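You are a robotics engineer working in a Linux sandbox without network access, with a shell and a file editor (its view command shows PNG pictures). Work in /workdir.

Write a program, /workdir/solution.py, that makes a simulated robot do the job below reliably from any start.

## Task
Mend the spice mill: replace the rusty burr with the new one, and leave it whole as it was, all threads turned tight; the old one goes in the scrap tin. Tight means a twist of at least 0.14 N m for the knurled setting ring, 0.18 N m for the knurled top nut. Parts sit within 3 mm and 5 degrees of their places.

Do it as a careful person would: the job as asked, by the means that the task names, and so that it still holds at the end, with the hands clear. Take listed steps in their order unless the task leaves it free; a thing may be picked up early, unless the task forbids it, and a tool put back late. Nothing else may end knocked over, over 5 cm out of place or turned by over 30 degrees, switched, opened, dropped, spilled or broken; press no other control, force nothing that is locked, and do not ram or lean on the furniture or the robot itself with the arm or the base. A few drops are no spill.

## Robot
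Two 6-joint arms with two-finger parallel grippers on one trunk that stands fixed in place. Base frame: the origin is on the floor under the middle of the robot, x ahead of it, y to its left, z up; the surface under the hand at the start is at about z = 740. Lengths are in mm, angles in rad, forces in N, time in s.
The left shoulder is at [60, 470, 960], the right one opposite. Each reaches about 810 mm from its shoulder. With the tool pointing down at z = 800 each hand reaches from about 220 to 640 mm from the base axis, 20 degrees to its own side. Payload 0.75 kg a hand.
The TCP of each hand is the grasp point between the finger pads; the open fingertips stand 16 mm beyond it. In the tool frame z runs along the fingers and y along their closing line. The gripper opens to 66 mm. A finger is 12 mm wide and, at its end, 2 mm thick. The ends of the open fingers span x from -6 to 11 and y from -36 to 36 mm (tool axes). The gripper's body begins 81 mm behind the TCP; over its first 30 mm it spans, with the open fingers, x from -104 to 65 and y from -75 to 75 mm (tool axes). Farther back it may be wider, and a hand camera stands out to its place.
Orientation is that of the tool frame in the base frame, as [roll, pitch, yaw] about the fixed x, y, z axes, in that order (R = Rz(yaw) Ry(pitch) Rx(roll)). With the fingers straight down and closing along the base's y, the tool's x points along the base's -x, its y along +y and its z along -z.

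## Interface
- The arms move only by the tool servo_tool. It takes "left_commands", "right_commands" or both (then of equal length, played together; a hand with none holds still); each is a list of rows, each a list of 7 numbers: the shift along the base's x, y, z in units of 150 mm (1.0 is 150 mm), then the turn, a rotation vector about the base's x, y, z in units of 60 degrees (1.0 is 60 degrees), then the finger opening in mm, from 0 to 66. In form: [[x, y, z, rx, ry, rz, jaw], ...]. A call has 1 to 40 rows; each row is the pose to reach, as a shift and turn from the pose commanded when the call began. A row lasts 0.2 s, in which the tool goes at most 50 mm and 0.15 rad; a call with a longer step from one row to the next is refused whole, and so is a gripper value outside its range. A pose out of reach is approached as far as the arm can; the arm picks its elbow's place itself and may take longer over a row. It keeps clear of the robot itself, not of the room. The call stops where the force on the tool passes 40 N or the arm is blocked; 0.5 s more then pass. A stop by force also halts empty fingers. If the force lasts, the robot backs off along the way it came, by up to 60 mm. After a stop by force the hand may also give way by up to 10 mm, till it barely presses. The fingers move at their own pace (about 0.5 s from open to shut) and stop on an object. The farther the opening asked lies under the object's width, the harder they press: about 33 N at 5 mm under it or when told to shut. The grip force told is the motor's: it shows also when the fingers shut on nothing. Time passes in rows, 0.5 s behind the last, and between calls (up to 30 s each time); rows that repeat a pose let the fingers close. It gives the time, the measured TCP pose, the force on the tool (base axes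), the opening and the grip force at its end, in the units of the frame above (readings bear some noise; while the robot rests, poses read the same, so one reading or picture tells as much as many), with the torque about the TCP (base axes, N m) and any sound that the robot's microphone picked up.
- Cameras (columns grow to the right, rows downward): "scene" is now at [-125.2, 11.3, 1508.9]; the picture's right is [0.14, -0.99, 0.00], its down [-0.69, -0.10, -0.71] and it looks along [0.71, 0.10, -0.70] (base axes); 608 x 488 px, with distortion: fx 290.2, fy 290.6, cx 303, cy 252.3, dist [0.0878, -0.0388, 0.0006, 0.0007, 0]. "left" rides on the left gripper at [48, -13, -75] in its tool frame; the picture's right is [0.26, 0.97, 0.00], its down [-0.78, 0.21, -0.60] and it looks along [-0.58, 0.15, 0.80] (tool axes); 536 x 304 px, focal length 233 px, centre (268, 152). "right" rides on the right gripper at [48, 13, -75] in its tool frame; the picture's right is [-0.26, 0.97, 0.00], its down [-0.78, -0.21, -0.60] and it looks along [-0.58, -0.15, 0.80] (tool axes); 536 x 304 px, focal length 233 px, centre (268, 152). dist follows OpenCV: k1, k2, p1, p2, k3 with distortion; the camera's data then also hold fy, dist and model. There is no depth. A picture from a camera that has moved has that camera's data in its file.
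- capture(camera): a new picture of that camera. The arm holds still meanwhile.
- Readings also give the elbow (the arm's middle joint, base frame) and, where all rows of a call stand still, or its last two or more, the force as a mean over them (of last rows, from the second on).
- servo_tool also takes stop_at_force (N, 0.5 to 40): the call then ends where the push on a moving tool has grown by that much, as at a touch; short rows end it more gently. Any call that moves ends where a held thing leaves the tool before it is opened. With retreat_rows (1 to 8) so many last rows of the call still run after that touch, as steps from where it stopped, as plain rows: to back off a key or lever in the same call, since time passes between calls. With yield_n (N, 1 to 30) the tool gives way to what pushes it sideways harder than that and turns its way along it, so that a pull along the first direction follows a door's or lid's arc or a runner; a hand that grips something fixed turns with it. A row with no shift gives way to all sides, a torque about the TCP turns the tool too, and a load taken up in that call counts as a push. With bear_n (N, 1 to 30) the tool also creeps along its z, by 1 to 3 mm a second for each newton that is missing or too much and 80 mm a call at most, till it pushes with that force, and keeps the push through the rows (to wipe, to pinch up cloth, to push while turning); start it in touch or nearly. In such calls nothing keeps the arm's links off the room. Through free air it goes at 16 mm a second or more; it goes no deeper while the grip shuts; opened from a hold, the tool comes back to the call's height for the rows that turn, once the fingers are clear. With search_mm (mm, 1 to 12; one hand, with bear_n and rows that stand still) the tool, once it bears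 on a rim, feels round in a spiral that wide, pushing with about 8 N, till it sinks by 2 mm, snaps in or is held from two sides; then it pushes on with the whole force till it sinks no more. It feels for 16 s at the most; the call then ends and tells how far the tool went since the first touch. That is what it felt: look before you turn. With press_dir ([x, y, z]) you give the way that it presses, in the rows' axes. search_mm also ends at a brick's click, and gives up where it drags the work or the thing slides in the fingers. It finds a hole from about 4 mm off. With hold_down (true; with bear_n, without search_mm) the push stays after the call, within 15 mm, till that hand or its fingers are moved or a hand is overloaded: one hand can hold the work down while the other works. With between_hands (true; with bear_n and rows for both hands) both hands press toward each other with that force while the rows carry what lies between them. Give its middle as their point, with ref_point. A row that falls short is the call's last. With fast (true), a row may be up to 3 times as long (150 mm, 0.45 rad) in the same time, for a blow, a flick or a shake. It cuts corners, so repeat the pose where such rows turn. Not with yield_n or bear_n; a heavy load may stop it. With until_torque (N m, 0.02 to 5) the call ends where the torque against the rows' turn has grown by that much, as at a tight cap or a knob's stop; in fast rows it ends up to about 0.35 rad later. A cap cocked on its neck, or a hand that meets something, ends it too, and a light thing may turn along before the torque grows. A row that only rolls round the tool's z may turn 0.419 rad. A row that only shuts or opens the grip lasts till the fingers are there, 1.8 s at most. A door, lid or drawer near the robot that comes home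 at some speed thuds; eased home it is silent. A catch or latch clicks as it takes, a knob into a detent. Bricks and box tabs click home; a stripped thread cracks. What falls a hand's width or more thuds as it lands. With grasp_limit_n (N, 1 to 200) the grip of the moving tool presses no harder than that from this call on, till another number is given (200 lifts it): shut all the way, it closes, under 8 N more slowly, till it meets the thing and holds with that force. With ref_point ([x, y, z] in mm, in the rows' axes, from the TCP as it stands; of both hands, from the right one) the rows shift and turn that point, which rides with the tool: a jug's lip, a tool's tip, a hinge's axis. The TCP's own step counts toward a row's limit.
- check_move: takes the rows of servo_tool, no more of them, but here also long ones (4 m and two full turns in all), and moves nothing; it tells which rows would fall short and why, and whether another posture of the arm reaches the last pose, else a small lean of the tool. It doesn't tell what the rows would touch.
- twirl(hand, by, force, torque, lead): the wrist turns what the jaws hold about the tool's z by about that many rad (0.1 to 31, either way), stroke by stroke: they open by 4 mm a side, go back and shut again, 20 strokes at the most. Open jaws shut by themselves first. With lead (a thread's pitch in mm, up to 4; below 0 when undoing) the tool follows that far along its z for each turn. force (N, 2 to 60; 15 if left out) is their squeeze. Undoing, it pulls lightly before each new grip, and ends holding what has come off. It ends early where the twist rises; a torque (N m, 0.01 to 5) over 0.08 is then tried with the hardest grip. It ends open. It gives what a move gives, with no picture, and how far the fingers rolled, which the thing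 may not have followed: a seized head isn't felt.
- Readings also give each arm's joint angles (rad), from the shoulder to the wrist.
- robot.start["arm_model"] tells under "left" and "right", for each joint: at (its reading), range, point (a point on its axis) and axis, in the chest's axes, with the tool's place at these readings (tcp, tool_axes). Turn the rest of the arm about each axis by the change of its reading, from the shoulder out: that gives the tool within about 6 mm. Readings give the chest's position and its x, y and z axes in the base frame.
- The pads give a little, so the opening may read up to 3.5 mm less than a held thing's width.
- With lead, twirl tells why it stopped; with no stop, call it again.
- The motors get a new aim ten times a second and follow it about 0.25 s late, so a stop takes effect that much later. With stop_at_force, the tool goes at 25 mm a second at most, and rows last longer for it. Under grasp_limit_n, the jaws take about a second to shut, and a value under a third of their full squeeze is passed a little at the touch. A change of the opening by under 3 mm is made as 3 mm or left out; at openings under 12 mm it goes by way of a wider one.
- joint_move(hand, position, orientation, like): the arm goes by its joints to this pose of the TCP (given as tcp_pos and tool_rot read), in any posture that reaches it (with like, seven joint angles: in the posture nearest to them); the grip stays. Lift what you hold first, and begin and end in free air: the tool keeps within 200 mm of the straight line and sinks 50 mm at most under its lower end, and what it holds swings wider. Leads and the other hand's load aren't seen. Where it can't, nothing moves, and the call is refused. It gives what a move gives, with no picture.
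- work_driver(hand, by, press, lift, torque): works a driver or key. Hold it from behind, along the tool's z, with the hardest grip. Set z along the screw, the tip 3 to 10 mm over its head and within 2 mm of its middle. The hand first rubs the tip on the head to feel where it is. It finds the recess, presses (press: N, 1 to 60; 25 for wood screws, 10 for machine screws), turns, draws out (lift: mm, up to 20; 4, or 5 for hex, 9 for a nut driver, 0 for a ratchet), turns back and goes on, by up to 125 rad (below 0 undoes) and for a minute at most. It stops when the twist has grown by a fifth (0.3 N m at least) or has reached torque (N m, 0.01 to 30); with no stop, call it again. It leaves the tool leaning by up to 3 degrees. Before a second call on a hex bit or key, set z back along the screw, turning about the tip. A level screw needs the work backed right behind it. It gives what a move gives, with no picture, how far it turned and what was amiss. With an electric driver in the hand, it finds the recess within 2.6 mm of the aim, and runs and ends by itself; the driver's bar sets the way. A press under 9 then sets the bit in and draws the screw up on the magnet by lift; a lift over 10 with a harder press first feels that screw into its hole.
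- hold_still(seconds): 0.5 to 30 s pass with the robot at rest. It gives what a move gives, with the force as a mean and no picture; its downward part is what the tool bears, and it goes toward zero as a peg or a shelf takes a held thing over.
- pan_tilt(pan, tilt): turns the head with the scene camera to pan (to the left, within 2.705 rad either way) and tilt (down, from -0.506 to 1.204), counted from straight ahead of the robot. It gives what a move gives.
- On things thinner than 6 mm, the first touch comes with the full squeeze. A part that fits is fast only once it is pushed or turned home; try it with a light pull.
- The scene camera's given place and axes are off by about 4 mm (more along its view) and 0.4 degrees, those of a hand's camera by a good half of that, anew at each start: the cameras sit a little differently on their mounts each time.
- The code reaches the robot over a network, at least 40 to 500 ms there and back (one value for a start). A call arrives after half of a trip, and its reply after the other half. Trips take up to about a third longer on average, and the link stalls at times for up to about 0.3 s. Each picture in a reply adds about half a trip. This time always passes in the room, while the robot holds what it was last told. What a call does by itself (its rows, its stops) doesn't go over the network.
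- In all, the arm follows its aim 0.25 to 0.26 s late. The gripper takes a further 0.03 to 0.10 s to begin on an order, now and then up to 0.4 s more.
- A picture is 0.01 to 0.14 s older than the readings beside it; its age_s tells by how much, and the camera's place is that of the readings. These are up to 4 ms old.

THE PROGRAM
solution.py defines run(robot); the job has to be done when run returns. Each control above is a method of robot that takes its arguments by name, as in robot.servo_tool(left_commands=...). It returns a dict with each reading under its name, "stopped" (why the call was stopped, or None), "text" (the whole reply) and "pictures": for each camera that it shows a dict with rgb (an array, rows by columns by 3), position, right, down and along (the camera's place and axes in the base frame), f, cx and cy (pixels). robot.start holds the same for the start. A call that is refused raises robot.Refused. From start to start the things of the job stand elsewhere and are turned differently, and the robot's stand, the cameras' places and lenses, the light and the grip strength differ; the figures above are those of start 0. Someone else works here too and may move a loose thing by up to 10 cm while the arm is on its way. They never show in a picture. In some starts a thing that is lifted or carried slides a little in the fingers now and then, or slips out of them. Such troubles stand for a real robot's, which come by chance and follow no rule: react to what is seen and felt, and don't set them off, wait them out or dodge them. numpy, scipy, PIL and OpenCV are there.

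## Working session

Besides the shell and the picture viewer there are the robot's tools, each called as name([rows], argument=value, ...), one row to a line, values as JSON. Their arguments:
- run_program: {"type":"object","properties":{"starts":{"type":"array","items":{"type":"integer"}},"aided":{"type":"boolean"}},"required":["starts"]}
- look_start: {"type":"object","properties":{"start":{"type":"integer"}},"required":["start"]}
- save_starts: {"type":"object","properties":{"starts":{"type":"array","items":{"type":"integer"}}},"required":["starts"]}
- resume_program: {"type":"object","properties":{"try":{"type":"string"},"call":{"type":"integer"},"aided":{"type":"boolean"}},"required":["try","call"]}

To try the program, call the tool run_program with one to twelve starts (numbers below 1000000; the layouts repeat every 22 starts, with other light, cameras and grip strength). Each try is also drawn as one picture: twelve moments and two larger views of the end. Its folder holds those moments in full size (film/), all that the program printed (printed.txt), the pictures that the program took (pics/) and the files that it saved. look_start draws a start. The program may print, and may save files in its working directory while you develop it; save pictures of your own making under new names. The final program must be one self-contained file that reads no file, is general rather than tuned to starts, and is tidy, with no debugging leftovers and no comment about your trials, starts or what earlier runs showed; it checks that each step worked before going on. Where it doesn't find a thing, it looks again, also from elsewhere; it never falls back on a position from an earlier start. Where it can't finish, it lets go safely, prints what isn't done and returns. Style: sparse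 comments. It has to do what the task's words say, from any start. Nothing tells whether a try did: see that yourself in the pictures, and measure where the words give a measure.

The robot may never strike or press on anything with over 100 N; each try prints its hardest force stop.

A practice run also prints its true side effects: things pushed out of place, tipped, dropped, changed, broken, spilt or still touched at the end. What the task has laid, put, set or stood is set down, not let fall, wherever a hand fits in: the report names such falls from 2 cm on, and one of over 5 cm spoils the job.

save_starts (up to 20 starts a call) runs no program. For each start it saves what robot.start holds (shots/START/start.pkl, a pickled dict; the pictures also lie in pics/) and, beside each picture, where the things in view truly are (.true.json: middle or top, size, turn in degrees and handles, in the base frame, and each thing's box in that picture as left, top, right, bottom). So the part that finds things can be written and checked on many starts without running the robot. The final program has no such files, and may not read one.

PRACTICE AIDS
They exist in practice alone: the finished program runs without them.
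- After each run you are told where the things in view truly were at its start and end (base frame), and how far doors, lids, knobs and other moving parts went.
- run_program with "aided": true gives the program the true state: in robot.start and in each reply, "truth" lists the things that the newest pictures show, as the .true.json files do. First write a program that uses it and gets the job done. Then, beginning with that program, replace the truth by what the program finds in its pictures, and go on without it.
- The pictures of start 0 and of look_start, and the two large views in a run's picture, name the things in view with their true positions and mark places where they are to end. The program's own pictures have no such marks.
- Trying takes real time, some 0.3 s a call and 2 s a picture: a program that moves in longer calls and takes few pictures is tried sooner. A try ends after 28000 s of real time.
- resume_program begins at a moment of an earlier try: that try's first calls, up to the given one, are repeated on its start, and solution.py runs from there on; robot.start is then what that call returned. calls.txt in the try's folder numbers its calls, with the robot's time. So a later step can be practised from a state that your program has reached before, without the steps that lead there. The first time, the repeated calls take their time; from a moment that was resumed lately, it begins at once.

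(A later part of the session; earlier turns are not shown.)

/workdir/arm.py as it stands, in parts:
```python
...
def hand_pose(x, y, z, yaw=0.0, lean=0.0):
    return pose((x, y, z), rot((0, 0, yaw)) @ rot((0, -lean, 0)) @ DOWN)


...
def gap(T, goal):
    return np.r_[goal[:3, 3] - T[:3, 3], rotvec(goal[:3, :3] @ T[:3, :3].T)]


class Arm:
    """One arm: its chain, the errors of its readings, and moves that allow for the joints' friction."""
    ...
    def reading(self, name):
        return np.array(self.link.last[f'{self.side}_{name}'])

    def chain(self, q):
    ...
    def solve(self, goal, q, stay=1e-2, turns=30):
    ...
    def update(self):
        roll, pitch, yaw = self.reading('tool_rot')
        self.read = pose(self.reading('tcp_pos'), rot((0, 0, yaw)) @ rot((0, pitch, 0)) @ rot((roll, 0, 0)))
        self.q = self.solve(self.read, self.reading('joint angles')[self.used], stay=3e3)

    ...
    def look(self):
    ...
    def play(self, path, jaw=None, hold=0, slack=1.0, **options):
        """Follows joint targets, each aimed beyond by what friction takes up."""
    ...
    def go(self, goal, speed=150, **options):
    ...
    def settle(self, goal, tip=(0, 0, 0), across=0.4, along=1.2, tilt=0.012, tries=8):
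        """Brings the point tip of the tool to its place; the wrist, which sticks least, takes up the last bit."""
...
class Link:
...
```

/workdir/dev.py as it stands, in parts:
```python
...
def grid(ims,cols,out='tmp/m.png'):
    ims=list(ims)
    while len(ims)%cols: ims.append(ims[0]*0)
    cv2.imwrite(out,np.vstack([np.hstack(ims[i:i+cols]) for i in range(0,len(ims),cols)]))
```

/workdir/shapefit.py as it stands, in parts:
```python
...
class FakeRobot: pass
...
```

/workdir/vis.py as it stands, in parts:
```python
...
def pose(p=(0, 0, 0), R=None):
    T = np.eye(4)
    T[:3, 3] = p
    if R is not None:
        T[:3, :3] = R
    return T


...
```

View /workdir/tmp/m.png

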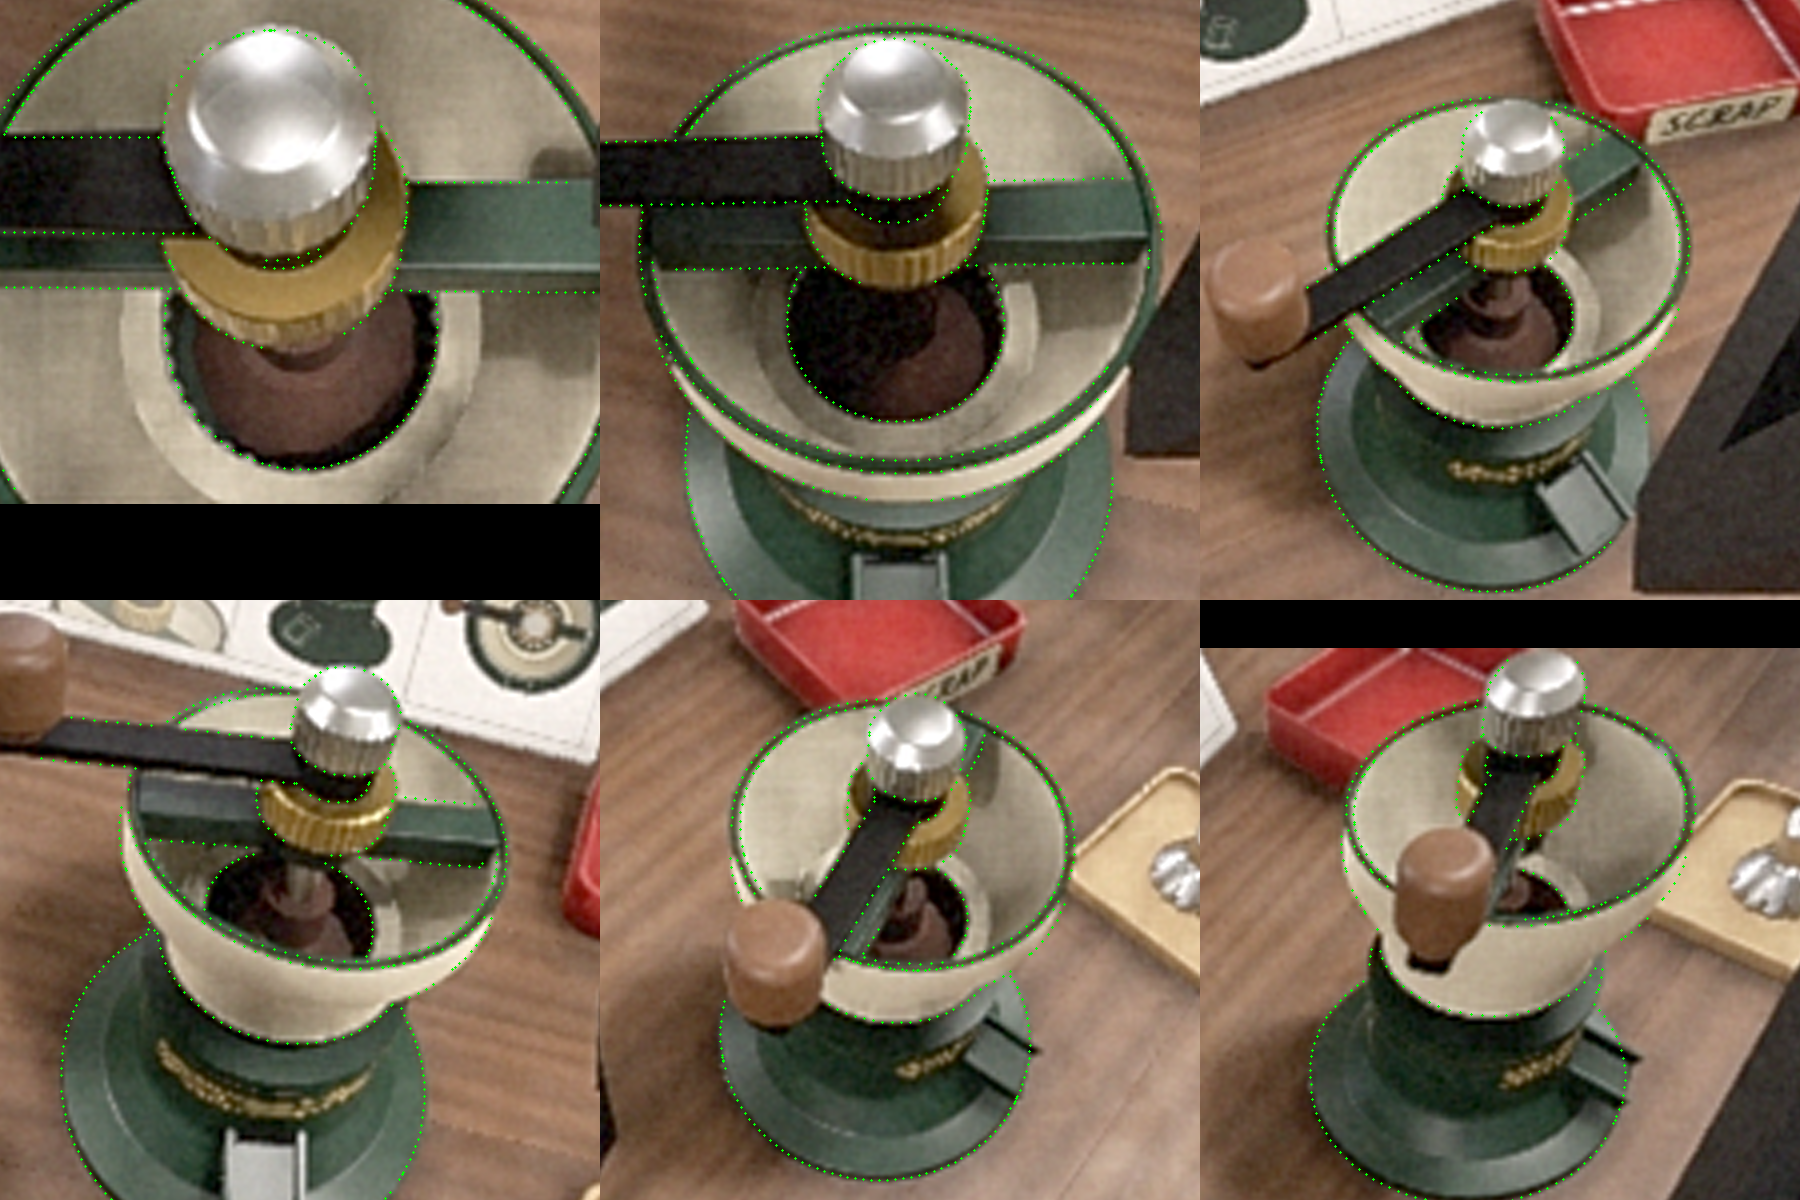

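```bash
cd /workdir; cat > lab2.py <<'EOF'
import pickle, numpy as np
from arm import *
np.set_printoptions(precision=2,suppress=True,linewidth=200)
class LogLink(Link):
    def __init__(s,robot): super().__init__(robot); s.log=[]; s.tag=''
    def call(s,name,**kw):
        r=super().call(name,**kw)
        s.log.append(dict(name=name,kw=kw,r=r,last={k:v for k,v in s.last.items() if k not in('pictures','truth')},tag=s.tag))
        for l in r['text'].split('\n'):
            if l and name!='capture' and not any(l.startswith(k) for k in ('time','left_','right_','chest','head pan','left joints allow','right joints allow')): print('    >',l)
        return r
    def save(s,**kw): pickle.dump(dict(log=s.log,model=s.robot.start.get('arm_model'),**kw),open('log.pkl','wb'))
def setup(robot):
    if 'arm_model' not in robot.start: robot.start['arm_model']=pickle.load(open('/workdir/shots/1/start.pkl','rb'))['arm_model']
    L=LogLink(robot); l,r=Arm(L,'left'),Arm(L,'right'); L.arms=[l,r]
    p,l.errors,place=pickle.load(open('/workdir/tmp/fit1.pkl','rb'))
    return L,l,r,place
def st(a,tag='',goal=None):
    T=a.tool; r=a.link.last
    print('#%d'%len(a.link.log),tag,'t %.1f'%r['time'],'p',T[:3,3],'tilt',np.degrees(T[:2,2]),'yaw %.1f'%np.degrees(np.arctan2(-T[1,0],-T[0,0])),'F',a.reading('ft_force'),'T',a.reading('torque'),'o',a.reading('opening'),a.reading('finger_force'))
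def truth(a,*names):
    a.look()
    for t in a.link.log[-1]['r'].get('truth',[]):
        if any(n in t['name'] for n in names): print('      truth',t['name'],t.get('centre'),t['yaw'],t.get('tilt'),t.get('foot_top_z'))
EOF
cat > solution.py <<'EOF'
import sys; sys.path.insert(0,'/workdir')
from lab2 import *
def run(robot):
    L,a,r,(x,y,yaw)=setup(robot)
    r.go(hand_pose(330,-300,1050))
    a.go(hand_pose(330,300,1000))
    rng=np.random.default_rng(1)
    for i in range(12):
        g=hand_pose(x+rng.uniform(-100,0),y+rng.uniform(0,100),rng.uniform(950,980),rng.uniform(-1,0.3))
        a.go(g); e0=gap(a.tool,g); k=a.settle(g); e=gap(a.tool,g); print('settle',k,e0[:3],np.degrees(e0[3:]),'->',e[:3],np.degrees(e[3:]))
    a.go(hand_pose(330,300,960)); a.go(hand_pose(330,300,850))
    for j in (66,50,35,20,10,0,66):
        a.play([a.q],jaw=j,hold=2); L.tag='jaw'; a.look(); st(a,'jaw')
    L.tag=''
    a.go(hand_pose(330,300,960))
    g=hand_pose(x,y,950,-0.8); a.go(g); a.settle(g); st(a,'above'); truth(a,'nut')
    g=hand_pose(x,y,916,-0.8); a.go(g,speed=50,jaw=45); st(a,'down'); a.settle(g); st(a,'down'); truth(a,'nut')
    a.play([a.q],jaw=0,hold=2); st(a,'shut'); truth(a,'nut','body')
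    for i in range(6):
        L.call('twirl',hand='left',by=-6.28,force=25,lead=-1.5); st(a,'twirl'); truth(a,'nut','body','crank')
        if a.reading('opening')<27 and a.reading('finger_force')>3: break
    L.save()
EOF
```

```text
(no output)
```

run_program(starts=[1], aided=true)

```text
start 1: the program ran to its end; ended at 151 s after 108 calls; force stops 0; side effects: none; picture: runs/005_start1/film.png
truly, at the start (base frame, mm): spice mill body middle [456.0, 97.0, 826.0], turned -78.0 degrees; new burr middle [387.0, -68.0, 761.0], turned -97.0 degrees; mill hopper middle [457.0, 97.0, 850.0], turned -78.0 degrees; mill crank middle [449.0, 136.0, 907.0], turned -78.0 degrees; knurled setting ring middle [457.0, 97.0, 884.0], turned -78.0 degrees; knurled top nut middle [457.0, 97.0, 910.0], turned -78.0 degrees; rusty burr middle [457.0, 97.0, 827.0], turned -78.0 degrees; scrap tin top [601.0, -96.0, 744.0], turned -104.0 degrees; spare part tray middle [387.0, -68.0, 746.0], turned -97.0 degrees; small yellow t-shirt middle [562.0, 541.0, 774.0], its own corners (two of the hem, then the upper outer ends) [[562.0, 472.0, 742.0], [562.0, 529.0, 741.0], [656.0, 570.0, 741.0], [480.0, 482.0, 745.0]], the middle of its top edge [567.0, 632.0, 741.0], 21% lying open
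truly, at the end (base frame, mm): spice mill body middle [460.0, 104.0, 826.0], turned -70.0 degrees; new burr middle [387.0, -68.0, 761.0], turned -97.0 degrees; mill hopper middle [460.0, 104.0, 850.0], turned -70.0 degrees; mill crank middle [435.0, 135.0, 907.0], turned -50.0 degrees; knurled setting ring middle [461.0, 104.0, 884.0], turned -51.0 degrees; knurled top nut middle [461.0, 104.0, 911.0], turned 86.0 degrees; rusty burr middle [460.0, 104.0, 827.0], turned -70.0 degrees; scrap tin top [601.0, -96.0, 744.0], turned -104.0 degrees; spare part tray middle [387.0, -68.0, 746.0], turned -97.0 degrees; scrap tin middle [601.0, -96.0, 755.0], turned -104.0 degrees; spice mill leaflet middle [786.0, 154.0, 873.0], turned -91.0 degrees; small yellow t-shirt middle [562.0, 541.0, 774.0], its own corners (two of the hem, then the upper outer ends) [[562.0, 472.0, 742.0], [562.0, 529.0, 741.0], [656.0, 570.0, 741.0], [480.0, 482.0, 745.0]], the middle of its top edge [567.0, 632.0, 741.0], 21% lying open
11 -0.03]
settle 4 [-1.36  1.35 -4.27] [0.43 0.47 0.17] -> [ 0.32 -0.05 -1.2 ] [0.52 0.01 0.47]
settle 3 [-3.59 -2.5  -0.05] [-1.43  0.31 -0.14] -> [ 0.17 -0.26  0.57] [-0.02 -0.09  0.13]
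settle 8 [ 1.71  1.56 -1.15] [ 0.57 -1.3   0.47] -> [-1.49 -1.51  1.96] [-0.56 -0.46  0.1 ]
settle 2 [-5.95  0.54 -1.51] [ 0.22  0.48 -0.47] -> [ 0.14  0.23 -0.22] [-0.14 -0.03 -0.02]
settle 8 [-1.43  3.74  0.3 ] [-0.57  0.62 -0.07] -> [-0.18 -0.93  4.04] [-0.99 -0.69 -0.03]
#77 jaw t 94.5 p [325.96 303.21 852.48] tilt [ 0.14 -0.32] yaw -0.2 F [ 1.2 -0.1  1. ] T [ 0.    0.02 -0.03] o 66.0 0.0
#79 jaw t 96.2 p [325.89 304.11 852.22] tilt [ 0.19 -0.1 ] yaw 0.0 F [0.6 0.3 0.8] T [ 0.01  0.02 -0.01] o 50.1 0.1
#81 jaw t 97.8 p [325.84 303.91 851.7 ] tilt [ 0.21 -0.26] yaw 0.1 F [ 0.6 -0.9  0.7] T [-0.01  0.01 -0.05] o 35.1 0.0
#83 jaw t 99.5 p [324.36 304.46 850.38] tilt [-0.27 -0.05] yaw 0.1 F [ 0.2 -0.3 -0.5] T [-0.01  0.03  0.03] o 20.1 0.1
#85 jaw t 101.1 p [323.85 304.51 850.45] tilt [-0.49 -0.05] yaw -0.0 F [-0.3 -0.9 -1. ] T [-0.02 -0.02  0.04] o 9.9 0.2
#87 jaw t 102.9 p [324.54 304.17 850.36] tilt [-0.26 -0.16] yaw 0.1 F [ 0.8 -1.   0.7] T [ 0.03  0.05 -0.06] o 0.0 26.0
#89 jaw t 104.8 p [324.22 304.52 850.33] tilt [-0.49 -0.22] yaw 0.1 F [ 0.1  0.5 -0.1] T [-0.01 -0.02  0.01] o 66.0 0.1
#94 above t 111.9 p [457.42  96.58 949.97] tilt [-0.64  0.19] yaw -45.8 F [-0.7 -0.1 -0.7] T [-0.02 -0.01  0.02] o 66.0 0.0
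      truth knurled top nut [457.0, 97.0, 910.0] -78.0 0 [901.0, 920.0]
#96 down t 113.5 p [458.85  96.53 914.68] tilt [ 0.29 -0.27] yaw -45.9 F [ 0.6 -0.6  0.2] T [0.01 0.05 0.  ] o 45.0 0.0
#103 down t 120.9 p [457.31  96.96 914.86] tilt [0.07 0.04] yaw -46.0 F [ 1.8 -1.2 -1.2] T [ 0.01 -0.02  0.01] o 45.0 0.0
      truth knurled top nut [457.0, 97.0, 910.0] -78.0 0 [901.0, 920.0]
#105 shut t 122.5 p [457.52  96.75 914.97] tilt [ 0.14 -0.03] yaw -46.0 F [ 1.  -0.9 -0.4] T [ 0.1  -0.05  0.03] o 24.9 32.3
      truth spice mill body [456.0, 97.0, 826.0] -78.0 0 [740.0, 912.0]
      truth knurled top nut [457.0, 97.0, 910.0] -78.0 0 [901.0, 920.0]
    > fingers rolled: -1.449
    > strokes: 3
    > stopped: the grip shut on nothing
#107 twirl t 150.3 p [474.79 126.57 913.87] tilt [ 1.02 -0.96] yaw 49.3 F [ 0.8 -1.1 -0.3] T [ 0.05 -0.02 -0.01] o 0.0 26.1
      truth spice mill body [460.0, 104.0, 826.0] -70.0 0 [740.0, 912.0]
      truth mill crank [435.0, 135.0, 907.0] -50.0 1 [890.0, 924.0]
      truth knurled top nut [461.0, 104.0, 911.0] 86.0 0 [902.0, 920.0]
```

```bash
cd /workdir; head -8 runs/005_start1/printed.txt; ls runs/005_start1/pics | grep png | tr '\n' ' '; tail -22 runs/005_start1/calls.txt | tr '\n' ';'; python3 -c "
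from dev import *
D=pickle.load(open('runs/005_start1/log.pkl','rb'))
print(D['log'][-2]['r']['text'])
P=[l['r']['pictures']['left'] for l in D['log'] if l['name']=='capture']
ims=[cv2.resize((255*(p['rgb'][::-1,::-1,::-1]/255.)**.6).astype(np.uint8),None,fx=1.15,fy=1.15) for p in [P[i] for i in (0,2,3,5,7,8,9,10)]]
grid(ims,3)
"
```

```text
settle 8 [1.62 0.46 2.8 ] [-0.91 -0.3  -0.01] -> [-0.17  0.53  0.03] [0.33 0.01 0.02]
settle 4 [-0.95  3.91  1.84] [ 0.03 -0.65  0.58] -> [ 0.29 -0.01 -0.37] [-0.01 -0.5   0.2 ]
settle 8 [-1.55  2.35  1.75] [-0.07  0.11  0.06] -> [ 0.65 -0.8   2.98] [-0.65 -0.67 -0.14]
settle 2 [-1.2   0.98 -1.69] [ 0.45  0.22 -0.24] -> [0.1  0.27 0.78] [0.16 0.13 0.29]
settle 2 [-2.31  1.35 -2.67] [0.48 0.34 0.27] -> [-0.32  0.19 -0.1 ] [-0.37 -0.52  0.17]
settle 8 [-4.64  0.96 -1.08] [-1.26  0.77 -0.19] -> [1.99 0.95 1.09] [-0.39 -0.35  0.1 ]
settle 2 [-0.55  1.79 -1.96] [ 0.96 -1.83 -0.07] -> [ 0.19 -0.33 -0.25] [ 0.17 -0.11 -0.03]
settle 4 [-1.36  1.35 -4.27] [0.43 0.47 0.17] -> [ 0.32 -0.05 -1.2 ] [0.52 0.01 0.47]
000_left.png 000_right.png 000_scene.png 093_left.png 096_left.png 098_left.png 100_left.png 103_left.png 105_left.png 107_left.png 114_left.png 125_left.png 127_left.png 130_left.png 87 103.1 s capture;88 104.8 s servo_tool;89 104.9 s capture;90 106.4 s servo_tool;91 108.8 s servo_tool;92 109.8 s servo_tool;93 110.8 s servo_tool;94 111.9 s servo_tool;95 112.0 s capture;96 113.5 s servo_tool;97 114.5 s servo_tool;98 115.6 s servo_tool;99 116.6 s servo_tool;100 117.6 s servo_tool;101 118.8 s servo_tool;102 119.8 s servo_tool;103 120.9 s servo_tool;104 121.0 s capture;105 122.5 s servo_tool;106 122.6 s capture;107 150.3 s twirl;108 150.4 s capture;time: 150.3
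left_tcp_pos: [475.6, 129.4, 916.3]
left_tool_rot: [-3.123, -0.049, -2.25]
left_ft_force: [0.8, -1.1, -0.3]
left_mean force: [0.7, -0.55, 0.52]
left_torque: [0.05, -0.02, -0.01]
left_opening: 0.0
left_finger_force: 26.1
left_joint angles: [0.668, 0.686, 0.0, 1.016, 0.051, 1.422, 1.553]
left_elbow: [244.8, 324.0, 1155.1]
right_tcp_pos: [327.4, -304.7, 1053.0]
right_tool_rot: [3.128, -0.003, 3.138]
right_ft_force: [0.1, -0.2, -0.2]
right_mean force: [0.27, 0.08, 0.09]
right_torque: [0.0, 0.01, -0.02]
right_opening: 66.0
right_finger_force: 0.1
right_joint angles: [0.545, -0.15, 0.0, 1.765, 0.016, 1.524, 0.546]
right_elbow: [72.0, -463.1, 1266.0]
chest position: [-0.1, 0.1, 960.1]
chest axes: [[1.0, 0.0, 0.0], [0.0, 1.0, 0.0], [0.0, 0.0, 1.0]]
head pan, tilt: [0.012, 0.702]
fingers rolled: -1.449
strokes: 3
stopped: the grip shut on nothing
```

View /workdir/tmp/m.png

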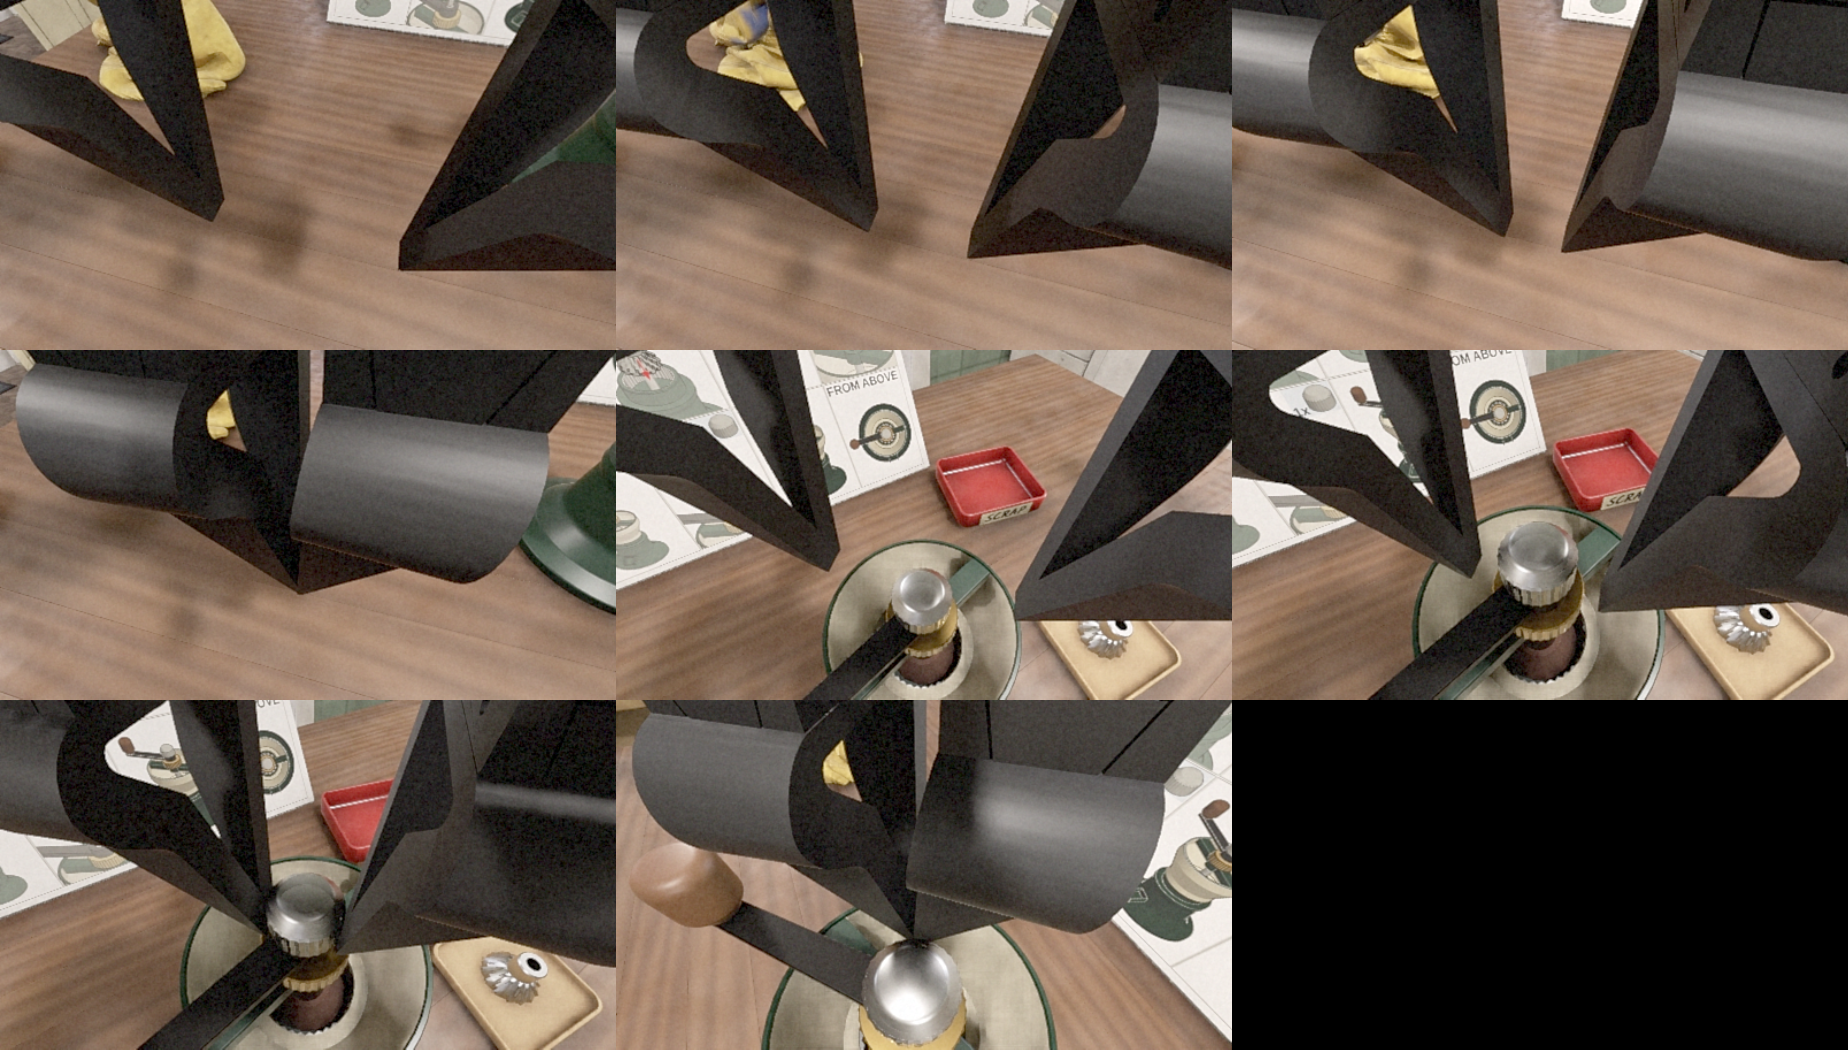

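```bash
cd /workdir; cat > t3.py <<'EOF'
from shapefit import *
import sys
D=pickle.load(open(sys.argv[1]+'/log.pkl','rb'))
R=FakeRobot(); R.start=dict(D['log'][0]['last'],arm_model=D['model']); L=Link(R); a=Arm(L,'left'); L.arms=[a]
C=None
for i,l in enumerate(D['log']):
    if l['name']!='servo_tool' or 'left_commands' not in l['kw']: continue
    q0=a.q; L.last=l['last']; a.update()
    if C is None: C=a.read.copy(); c=a.q; continue
    row=np.array(l['kw']['left_commands'][-1]); C=pose(C[:3,3]+row[:3]*150,rot(row[3:6]*np.radians(60))@C[:3,:3])
    c0=c; c=a.solve(C,a.q)
    J=a.chain(a.q)[1]; W=np.r_[a.reading('ft_force')/1000,a.reading('torque')]
    I=lambda v:' '.join('%4d'%x for x in np.round(1000*v))
    if int(sys.argv[2])<=i<int(sys.argv[3]): print(i,'dc',I(c-c0),'| dq',I(a.q-q0),'| c-q',I(c-a.q),'| tau',I(J.T@W/10))
EOF
python3 t3.py runs/005_start1 3 50
```

```text
3 dc  -14  -22    0   10   -4  -10 | dq    0    4  -10    6    1    3 | c-q  -16  -31   15   16  -11  -17 | tau   38   17   23   14   11   -2
4 dc   -7  -12   23    4  -10  -13 | dq   -3   -4    2    3   -4   -6 | c-q  -20  -38   37   16  -17  -24 | tau    2  -11  -76    7  -53    2
5 dc   -4    0    0    1   15   -6 | dq   -4   -6   11    3    7  -10 | c-q  -19  -32   25   15   -8  -21 | tau   52   21  -62   24  -57    4
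6 dc    0    0    0   -3  -19   12 | dq    0   -1    0   -3  -19    9 | c-q  -19  -32   26   14   -9  -17 | tau   24  -31  -86   10  -48   -4
7 dc    0    0    0    4    6   -9 | dq    0   -1    2    2    6    0 | c-q  -19  -30   23   17   -8  -26 | tau   35  -28  -57   18  -30    4
8 dc    0    0    0    2   -9   -7 | dq    0    0   -1    6   -3   -9 | c-q  -18  -30   25   12  -14  -25 | tau    6   10   13    1    8    6
9 dc    0    0    0   -4    6   13 | dq    0   -1    0   -1   -1    0 | c-q  -18  -30   24   10   -7  -12 | tau   -7   21  -20   -5  -26   -2
10 dc    0    0    0   -2    3    1 | dq    0    0    0    0    0    0 | c-q  -18  -30   24    8   -4  -11 | tau   24  -15  -67   12  -43   -3
11 dc  135   84 -182   -3  113 -594 | dq  118   72 -178    2  117 -592 | c-q   -1  -18   20    3   -8  -13 | tau   25   61  107   10   55    5
12 dc  -14  -24   23   -8  -12   10 | dq   -5   -4   15   -1  -15   -1 | c-q  -10  -37   28   -4   -6   -2 | tau   38   17  -72   13  -64   -5
13 dc   11  -10    0   -7   17   11 | dq    1  -11    1  -11   17   12 | c-q    0  -36   26    0   -5   -2 | tau  -39   15  -41  -15  -42    0
14 dc    0    0    0   12   -6  -17 | dq    1    0    1    5   -7   -7 | c-q   -1  -36   26    6   -4  -13 | tau    3  -73 -118    1  -56    1
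15 dc    0    0    0    3    3   10 | dq    0    0    0    5    2    0 | c-q   -1  -36   26    5   -3   -3 | tau  -22   14  -53  -13  -53   -4
16 dc   27  204 -300  -12   95  199 | dq   27  185 -291   -8  100  198 | c-q   -1  -17   17    1   -8   -2 | tau  -35   -6   67  -12   64   -1
17 dc  -14  -15   -1    4   16  -12 | dq    0    5   -9   -1   19    2 | c-q  -14  -36   25    5  -11  -16 | tau  -31   35   25  -15    0    2
18 dc   -2  -17   24    3  -21   -4 | dq   -3  -10   15    3  -23   -8 | c-q  -13  -43   33    5   -9  -12 | tau   -4  -27 -111   -1  -86    3
19 dc   13   -2    0   -4   15   12 | dq    0   -2    2   -2   13    2 | c-q    0  -43   31    2   -7   -3 | tau  -66    0  -50  -28  -45   -4
20 dc    0    0    0    6   -7    0 | dq    1    0   -1    3   -1    5 | c-q    0  -43   32    6  -13   -7 | tau  -42   41  -17  -16  -37   -3
21 dc    0    0    0    1   -2  -10 | dq    0    1   -2    4    1   -2 | c-q    0  -44   34    2  -16  -14 | tau  -10    8   21   -2   17    4
22 dc    0    0    0   -4   -1   -2 | dq    0   -2   -2   -6    0   -6 | c-q    0  -42   35    5  -17  -10 | tau    8   81   19    4  -28    5
23 dc    1   31    2    0   -1   11 | dq    1    8    1    0   -8    1 | c-q   -1  -19   36    5  -10    0 | tau    1  -46  -44   -4  -13   -2
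24 dc   -8  -19   -1    1    8    5 | dq   -1   -1    2    1   11    7 | c-q   -8  -38   33    5  -12   -2 | tau  -11  -10  -28   -4  -21   -4
25 dc  -94 -254  445    5 -210 -215 | dq  -86 -257  449    4 -216 -196 | c-q  -16  -34   28    5   -6  -21 | tau  -55   12  -49  -26  -41    1
26 dc   14   26    1   -4    9   -2 | dq    1    2    6    1    3   -8 | c-q   -4  -10   23    0    0  -15 | tau  -33  -84  -66  -14   -8    0
27 dc    0  -23   -1   -5  -11   12 | dq    1   -2    2   -4   -7    1 | c-q   -4  -31   20    0   -3   -4 | tau   -5   49  -28   -1  -45   -1
28 dc   94   68  -86    1   21 -167 | dq   90   44  -70   -1   19 -158 | c-q    0   -8    5    1   -1  -13 | tau   -2    1   71    1   48    5
29 dc    2    5    0   -2   12   10 | dq    1    9   -6    0   15    3 | c-q    1  -11   11   -1   -3   -5 | tau   -2   36   83   -6   45   -5
30 dc    1    0   11   -2    3    5 | dq    0    0    0    0    3    0 | c-q    2  -11   21   -3   -3   -1 | tau  -49  -26  -31  -24  -10   -3
31 dc  -84  192 -360  -11  141  874 | dq  -64  204 -369  -26  158  878 | c-q  -17  -23   30   11  -19   -4 | tau   24   59   79    8   41   -4
32 dc   -5  -24   40   26  -23  -13 | dq   -7   -3   33   25  -27   -1 | c-q  -16  -44   37   12  -15  -17 | tau   41  -59 -128   15  -82    1
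33 dc   18  -14   -1    0   16   -9 | dq    4  -12    2    1   15   -9 | c-q   -2  -47   33   11  -14  -17 | tau  -11   14  -40   -7  -45    1
34 dc  -11   -4    0   -4   -7   -1 | dq    1   -7    1   -3  -10   -1 | c-q  -14  -44   32   10  -12  -17 | tau  -10   36  -53    1  -65    3
35 dc   -3   29    2    2    2   11 | dq    0    5   -1   -2    3    2 | c-q  -17  -20   35   14  -12   -8 | tau    3  -54  -36    5   -2    1
36 dc   -3  -18   -1    4    2   -6 | dq   -1    0    1   -1    7   -2 | c-q  -19  -38   33   19  -17  -12 | tau   -4   -3    8   -2    7   -1
37 dc   -2   -3    0    5   -6    6 | dq   -4   -1    1    7  -11    4 | c-q  -17  -40   32   17  -12  -10 | tau   26   -5  -37    6  -31   -1
38 dc   18   -2    0   -4    4   -6 | dq    0   -1    1    0    0    0 | c-q    0  -42   31   13   -7  -16 | tau  -63  -40  -85  -21  -52    1
39 dc    2   -2    0   -2    4   -3 | dq    6    0   -1   -3    9   -1 | c-q   -5  -44   32   14  -13  -19 | tau   26   41  -15    6  -39   -1
40 dc -116  -33   48   17   -1 -1018 | dq -110  -35   44   34   -2 -1025 | c-q  -10  -43   36   -3  -12  -12 | tau  -36    5  -70  -13  -67    4
41 dc   14  -18   36  -32  -35   13 | dq    2  -19   37  -29  -37    1 | c-q    2  -42   35   -7   -9   -1 | tau  -73    7  -69  -26  -60   -3
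42 dc    9    0    0   -4    5   11 | dq    7    0    1    0    2    9 | c-q    4  -41   34  -11   -6    1 | tau  -28  -12  -77   -7  -63   -1
43 dc   66 -272  423   -2 -157 -158 | dq   69 -275  419   -4 -155 -144 | c-q    1  -38   38   -9   -8  -12 | tau   -9   -1  -66    0  -46    1
44 dc  -12   34    1   -1   16   10 | dq   -2    8   10   -1   12    1 | c-q   -9  -12   29  -10   -4   -3 | tau   -6   -9  -18   -1   -9    1
45 dc    6  -26   -1    4  -17    2 | dq   -1   -2    1    2  -13    1 | c-q   -3  -36   28   -8   -9   -2 | tau   37   16  -13   19  -15    1
46 dc    3   -3    0   -2   -4    1 | dq    0   -4    0   -2   -6    0 | c-q    0  -35   28   -7   -7   -1 | tau   -1   -4  -71    3  -50   -4
47 dc    0    0    0    9    7  -16 | dq    0   -3    2    7    1  -12 | c-q    0  -32   26   -6   -1   -5 | tau  -13  -15  -80   -4  -51    5
48 dc  -46  194 -285  -14  107 1027 | dq  -29  177 -276  -29  116 1029 | c-q  -16  -15   16    9  -10   -7 | tau   16   53  109    7   60   -5
49 dc   -1  -24   23   24  -18  -10 | dq   -1    0    4   21  -14    0 | c-q  -16  -39   36   12  -14  -17 | tau    7    8  -92    5  -77    2
```

```bash
cd /workdir; cat > solution.py <<'EOF'
import sys; sys.path.insert(0,'/workdir')
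from lab2 import *
from scipy.spatial.transform import Rotation as Rot
def run(robot):
    L,a,r,_=setup(robot); a.errors[:]=0
    r.go(hand_pose(330,-300,1050))
    a.go(hand_pose(330,300,1000))
    C=hand_pose(400,200,980)
    L.call('joint_move',hand='left',position=list(C[:3,3]),orientation=list(Rot.from_matrix(C[:3,:3]).as_euler('xyz')),like=list(a.reading('joint angles')))
    S=dict(C=C,c=a.solve(C,a.q)); out=[]
    I=lambda v:' '.join('%4d'%x for x in np.round(1000*v))
    def to(c,tag,hold=0,n=None):
        n=n or int(np.abs(c-S['c']).max()/0.06)+1
        rows=[gap(S['C'],a.chain(S['c']+(c-S['c'])*(k+1)/n)[0]) for k in range(n)]; rows+=rows[-1:]*hold
        L.call('servo_tool',left_commands=[[*map(float,g[:3]/150),*map(float,g[3:]/np.radians(60)),66.] for g in rows])
        S['C']=a.chain(c)[0]; S['c']=c; out.append((tag,c,a.q,a.reading('ft_force'),a.reading('torque'))); return c-a.q
    print('after joint_move',I(S['c']-a.q))
    c0=S['c']
    for j in range(6):
        amp=[24,36,36,16,16,24][j]
        for k in list(range(1,7))+list(range(5,-7,-1))+list(range(-5,1)): to(c0+np.eye(6)[j]*k*amp/6000,('ramp',j))
    def dither(tag):
        c=S['c']; d=np.array([20,30,30,12,12,20])/1000
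        rows=[gap(S['C'],a.chain(c+d*(-1)**(k//2)*(1-(k//2)/8))[0]) for k in range(18)]
        L.call('servo_tool',left_commands=[[*map(float,g[:3]/150),*map(float,g[3:]/np.radians(60)),66.] for g in rows]); out.append((tag,c,a.q,a.reading('ft_force'),a.reading('torque'))); return c-a.q
    for k in [0,1,2,3,2,1,0,-1,-2,-3,-2,-1,0]:
        c=c0+np.eye(6)[5]*k*0.75; e=to(c,'roll',n=6); print('roll',k,I(e),'|',I(dither('dith')))
    for p in [(450,150,960),(400,200,980),(300,300,980),(300,300,800),(280,200,800),(300,300,900),(300,300,1000),(400,200,980)]:
        c=a.solve(hand_pose(*p),S['c']); e=to(c,'move'); print(p,I(e),'|',I(dither('dith')))
    pickle.dump(out,open('fr.pkl','wb'))
EOF
```

```text
(no output)
```

run_program(starts=[1,3,11])

```text
start 1: the program crashed; ended at 210 s after 175 calls; force stops 0; side effects: none; picture: runs/006_start1/film.png
truly, at the start (base frame, mm): spice mill body middle [456.0, 97.0, 826.0], turned -78.0 degrees; new burr middle [387.0, -68.0, 761.0], turned -97.0 degrees; mill hopper middle [457.0, 97.0, 850.0], turned -78.0 degrees; mill crank middle [449.0, 136.0, 907.0], turned -78.0 degrees; knurled setting ring middle [457.0, 97.0, 884.0], turned -78.0 degrees; knurled top nut middle [457.0, 97.0, 910.0], turned -78.0 degrees; rusty burr middle [457.0, 97.0, 827.0], turned -78.0 degrees; scrap tin top [601.0, -96.0, 744.0], turned -104.0 degrees; spare part tray middle [387.0, -68.0, 746.0], turned -97.0 degrees; small yellow t-shirt middle [562.0, 541.0, 774.0], its own corners (two of the hem, then the upper outer ends) [[562.0, 472.0, 742.0], [562.0, 529.0, 741.0], [656.0, 570.0, 741.0], [480.0, 482.0, 745.0]], the middle of its top edge [567.0, 632.0, 741.0], 21% lying open
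truly, at the end (base frame, mm): spice mill body middle [456.0, 97.0, 826.0], turned -78.0 degrees; new burr middle [387.0, -68.0, 761.0], turned -97.0 degrees; mill hopper middle [457.0, 97.0, 850.0], turned -78.0 degrees; mill crank middle [449.0, 136.0, 907.0], turned -78.0 degrees; knurled setting ring middle [457.0, 97.0, 884.0], turned -78.0 degrees; knurled top nut middle [457.0, 97.0, 910.0], turned -78.0 degrees; rusty burr middle [457.0, 97.0, 827.0], turned -78.0 degrees; scrap tin top [601.0, -96.0, 744.0], turned -104.0 degrees; spare part tray middle [387.0, -68.0, 746.0], turned -97.0 degrees; spice mill leaflet middle [786.0, 154.0, 873.0], turned -91.0 degrees; scrap tin middle [601.0, -96.0, 755.0], turned -104.0 degrees; small yellow t-shirt middle [562.0, 541.0, 774.0], its own corners (two of the hem, then the upper outer ends) [[562.0, 472.0, 742.0], [562.0, 529.0, 741.0], [656.0, 570.0, 741.0], [480.0, 482.0, 745.0]], the middle of its top edge [567.0, 632.0, 741.0], 21% lying open
after joint_move    4   -6  -19    6   -1    4
roll 0   -1  -15   -9    2    2    6 |    1  -15  -13    1    1    0
roll 1    2  -15  -12    0    2    7 |    2  -18   -9    0    0    2
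roll 2    2  -19   -8   -2   -3    8 |   -3  -12  -13   -2    5    0
roll 3   -4  -12  -12   -1    0    8 |    1  -18   -7   -2    0    1
roll 2    1  -17   -7   -2   -1   -9 |   -1  -20   -8   -1    0    0
roll 1   -1  -20   -7    2   -2   -9 |    2  -16  -14   -1    3   -2
roll 0    2  -16  -10    3   -3   -9 |    3  -16   -5   -1   -5    5
roll -1    4  -15   -8   -2    5   -7 |   -1  -20   -8   -3    4    0
roll -2   -1  -20   -8    0   -5  -11 |    0  -16  -11    1    2    2
roll -3    1  -17  -11   -1    5   -5 |    2  -19  -13    4    4    3
roll -2    3  -19  -12   -1    3   10 |   -2  -19   -7   -1    4   -4
roll -1   -1  -19   -7   -4    0   11 |    1  -17  -11    1    3    3
roll 0    1  -16  -14   -1    9    8 |    2  -18   -3   -1    0    4
Traceback (most recent call last):
  File "solution.py", line 29, in run
    c=a.solve(hand_pose(*p),S['c']); e=to(c,'move'); print(p,I(e),'|',I(dither('dith')))
                                                                        ~~~~~~^^^^^^^^
  File "solution.py", line 25, in dither
    L.call('servo_tool',left_commands=[[*map(float,g[:3]/150),*map(float,g[3:]/np.radians(60)),66.] for g in rows]); out.append((tag,c,a.q,a.reading('ft_force'),a.reading('torque'))); return c-a.q
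    ~~~~~~^^^^^^^^^^^^^^^^^^^^^^^^^^^^^^^^^^^^^^^^^^^^^^^^^^^^^^^^^^^^^^^^^^^^^^^^^^^^^^^^^^^^^^^^^^^^^^^^^^^^^^^^^
  File "/workdir/lab2.py", line 7, in call
    r=super().call(name,**kw)
  File "/workdir/arm.py", line 184, in call
    reply = getattr(self.robot, name)(**arguments)
Refused: row 3 steps farther than a row can; nothing moved

start 3: the program crashed; ended at 196 s after 175 calls; force stops 0; side effects: none; picture: runs/006_start3/film.png
truly, at the start (base frame, mm): spice mill body middle [456.0, 102.0, 826.0], turned -109.0 degrees; new burr middle [439.0, -86.0, 761.0], turned -94.0 degrees; mill hopper middle [457.0, 102.0, 850.0], turned -109.0 degrees; mill crank middle [470.0, 140.0, 907.0], turned -109.0 degrees; knurled setting ring middle [457.0, 102.0, 884.0], turned -109.0 degrees; knurled top nut middle [457.0, 102.0, 910.0], turned -109.0 degrees; rusty burr middle [457.0, 102.0, 827.0], turned -109.0 degrees; scrap tin top [685.0, -142.0, 744.0], turned -79.0 degrees; spare part tray middle [439.0, -86.0, 746.0], turned -94.0 degrees
truly, at the end (base frame, mm): spice mill body middle [456.0, 102.0, 826.0], turned -109.0 degrees; new burr middle [439.0, -86.0, 761.0], turned -94.0 degrees; mill hopper middle [457.0, 102.0, 850.0], turned -109.0 degrees; mill crank middle [470.0, 140.0, 907.0], turned -109.0 degrees; knurled setting ring middle [457.0, 102.0, 884.0], turned -109.0 degrees; knurled top nut middle [457.0, 102.0, 910.0], turned -109.0 degrees; rusty burr middle [457.0, 102.0, 827.0], turned -109.0 degrees; scrap tin top [685.0, -142.0, 744.0], turned -79.0 degrees; spare part tray middle [439.0, -86.0, 746.0], turned -94.0 degrees; spice mill leaflet middle [807.0, 181.0, 873.0], turned -88.0 degrees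; small yellow t-shirt middle [612.0, 491.0, 774.0], its own corners (two of the hem, then the upper outer ends) [[612.0, 422.0, 742.0], [612.0, 479.0, 741.0], [706.0, 520.0, 741.0], [530.0, 432.0, 745.0]], the middle of its top edge [617.0, 582.0, 741.0], 21% lying open; scrap tin middle [685.0, -142.0, 755.0], turned -79.0 degrees
after joint_move    5   -6  -20   -2    1    6
roll 0    0  -14  -11    1    4    9 |    2  -17  -18    2    4    0
roll 1    1  -17  -14    2   -3    9 |    1  -16  -17   -1    7   -1
roll 2    1  -16  -17    3    5    3 |    4  -25   -8    0    3    5
roll 3    4  -24   -9    1    4    9 |    1  -28    2    1   -1   -1
roll 2    1  -27   -7    1    7  -13 |    3  -17   -7   -1    7    5
roll 1    2  -18   -7   -2    0   -5 |    5  -11  -16    1    0    4
roll 0    6  -12  -15    0    1   -8 |   -2  -20  -10    2    4   -1
roll -1   -1  -19  -11    2   -2   -8 |    0  -17  -15    4    1   -2
roll -2    0  -16  -14    1    2   -8 |    1  -19   -8    2    3    1
roll -3    0  -19   -7   -2   -2   -7 |   -3  -17   -4    1   -1   -2
roll -2   -3  -17   -4    2    1    6 |    2  -20  -15    3   -2    3
roll -1    2  -20  -14    3    0    5 |   -3  -12  -16    2    7   -5
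roll 0   -3  -11  -16   -2    0   11 |   -2  -24   -3    3   -4   -4
Traceback (most recent call last):
  File "solution.py", line 29, in run
    c=a.solve(hand_pose(*p),S['c']); e=to(c,'move'); print(p,I(e),'|',I(dither('dith')))
                                                                        ~~~~~~^^^^^^^^
  File "solution.py", line 25, in dither
    L.call('servo_tool',left_commands=[[*map(float,g[:3]/150),*map(float,g[3:]/np.radians(60)),66.] for g in rows]); out.append((tag,c,a.q,a.reading('ft_force'),a.reading('torque'))); return c-a.q
    ~~~~~~^^^^^^^^^^^^^^^^^^^^^^^^^^^^^^^^^^^^^^^^^^^^^^^^^^^^^^^^^^^^^^^^^^^^^^^^^^^^^^^^^^^^^^^^^^^^^^^^^^^^^^^^^
  File "/workdir/lab2.py", line 7, in call
    r=super().call(name,**kw)
  File "/workdir/arm.py", line 184, in call
    reply = getattr(self.robot, name)(**arguments)
Refused: row 3 steps farther than a row can; nothing moved

start 11: the program crashed; ended at 198 s after 175 calls; force stops 0; side effects: none; picture: runs/006_start11/film.png
truly, at the start (base frame, mm): spice mill body middle [453.0, 125.0, 826.0], turned -142.0 degrees; new burr middle [456.0, -36.0, 761.0], turned -89.0 degrees; mill hopper middle [453.0, 124.0, 850.0], turned -142.0 degrees; mill crank middle [485.0, 149.0, 907.0], turned -142.0 degrees; knurled setting ring middle [453.0, 124.0, 884.0], turned -142.0 degrees; knurled top nut middle [453.0, 124.0, 910.0], turned -142.0 degrees; rusty burr middle [453.0, 124.0, 827.0], turned -142.0 degrees; scrap tin top [604.0, -131.0, 744.0], turned -72.0 degrees; spare part tray middle [456.0, -36.0, 746.0], turned -89.0 degrees
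truly, at the end (base frame, mm): spice mill body middle [453.0, 125.0, 826.0], turned -142.0 degrees; new burr middle [456.0, -36.0, 761.0], turned -89.0 degrees; mill hopper middle [453.0, 124.0, 850.0], turned -142.0 degrees; mill crank middle [485.0, 149.0, 907.0], turned -142.0 degrees; knurled setting ring middle [453.0, 124.0, 884.0], turned -142.0 degrees; knurled top nut middle [453.0, 124.0, 910.0], turned -142.0 degrees; rusty burr middle [453.0, 124.0, 827.0], turned -142.0 degrees; scrap tin top [604.0, -131.0, 744.0], turned -72.0 degrees; spare part tray middle [456.0, -36.0, 746.0], turned -89.0 degrees; spice mill leaflet middle [749.0, 200.0, 873.0], turned -78.0 degrees; scrap tin middle [604.0, -131.0, 755.0], turned -72.0 degrees; small yellow t-shirt middle [562.0, 541.0, 774.0], its own corners (two of the hem, then the upper outer ends) [[562.0, 472.0, 742.0], [562.0, 529.0, 741.0], [656.0, 570.0, 741.0], [480.0, 482.0, 745.0]], the middle of its top edge [567.0, 632.0, 741.0], 21% lying open
after joint_move    3   -5  -20   -3    0    3
roll 0    0  -14  -10    2   -2    3 |    5  -24   -4    0    0    4
roll 1    4  -24   -4    3   -1    3 |    7  -13   -6   -1   -4    6
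roll 2    4  -12   -7    0   -7    6 |   -2  -20   -1    0   -8   -4
roll 3   -2  -19   -4    1    0    9 |    1  -16  -14    1    3   -1
roll 2    1  -16  -11   -2    4   -6 |   -4  -15  -11   -2    4   -6
roll 1   -4  -16   -8   -1   -4   -6 |    3  -17   -9   -3    0    1
roll 0    3  -17   -8   -2    3   -5 |   -3  -19  -10    0   -2   -4
roll -1   -2  -18  -12   -1   -2   -5 |    4  -17   -9   -1    5    5
roll -2    3  -17   -9   -1    4  -10 |    0  -19   -6   -1   -2   -1
roll -3    0  -18   -8    1    1  -11 |    1  -21  -12   -1    4    3
roll -2    1  -20  -12    1   -4    8 |    0  -13  -12    2   -1    2
roll -1    1  -13  -12   -1    1    8 |    2  -15  -12   -1   -1    3
roll 0    2  -15  -13    0    5   10 |   -2  -15  -10   -2   -5   -2
Traceback (most recent call last):
  File "solution.py", line 29, in run
    c=a.solve(hand_pose(*p),S['c']); e=to(c,'move'); print(p,I(e),'|',I(dither('dith')))
                                                                        ~~~~~~^^^^^^^^
  File "solution.py", line 25, in dither
    L.call('servo_tool',left_commands=[[*map(float,g[:3]/150),*map(float,g[3:]/np.radians(60)),66.] for g in rows]); out.append((tag,c,a.q,a.reading('ft_force'),a.reading('torque'))); return c-a.q
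    ~~~~~~^^^^^^^^^^^^^^^^^^^^^^^^^^^^^^^^^^^^^^^^^^^^^^^^^^^^^^^^^^^^^^^^^^^^^^^^^^^^^^^^^^^^^^^^^^^^^^^^^^^^^^^^^
  File "/workdir/lab2.py", line 7, in call
    r=super().call(name,**kw)
  File "/workdir/arm.py", line 184, in call
    reply = getattr(self.robot, name)(**arguments)
Refused: row 3 steps farther than a row can; nothing moved
```

```bash
cd /workdir; sed -i 's/d=np.array(\[20,30,30,12,12,20\])/d=np.array([16,22,22,8,8,16])/; s/for k in \[0,1,2,3,2,1,0,-1,-2,-3,-2,-1,0\]/for k in []/' solution.py; cat >> solution.py <<'EOF'
    c=S['c']
    for i in range(6): print('hold',I(to(c,'h',hold=10)))
EOF
```

```text
(no output)
```

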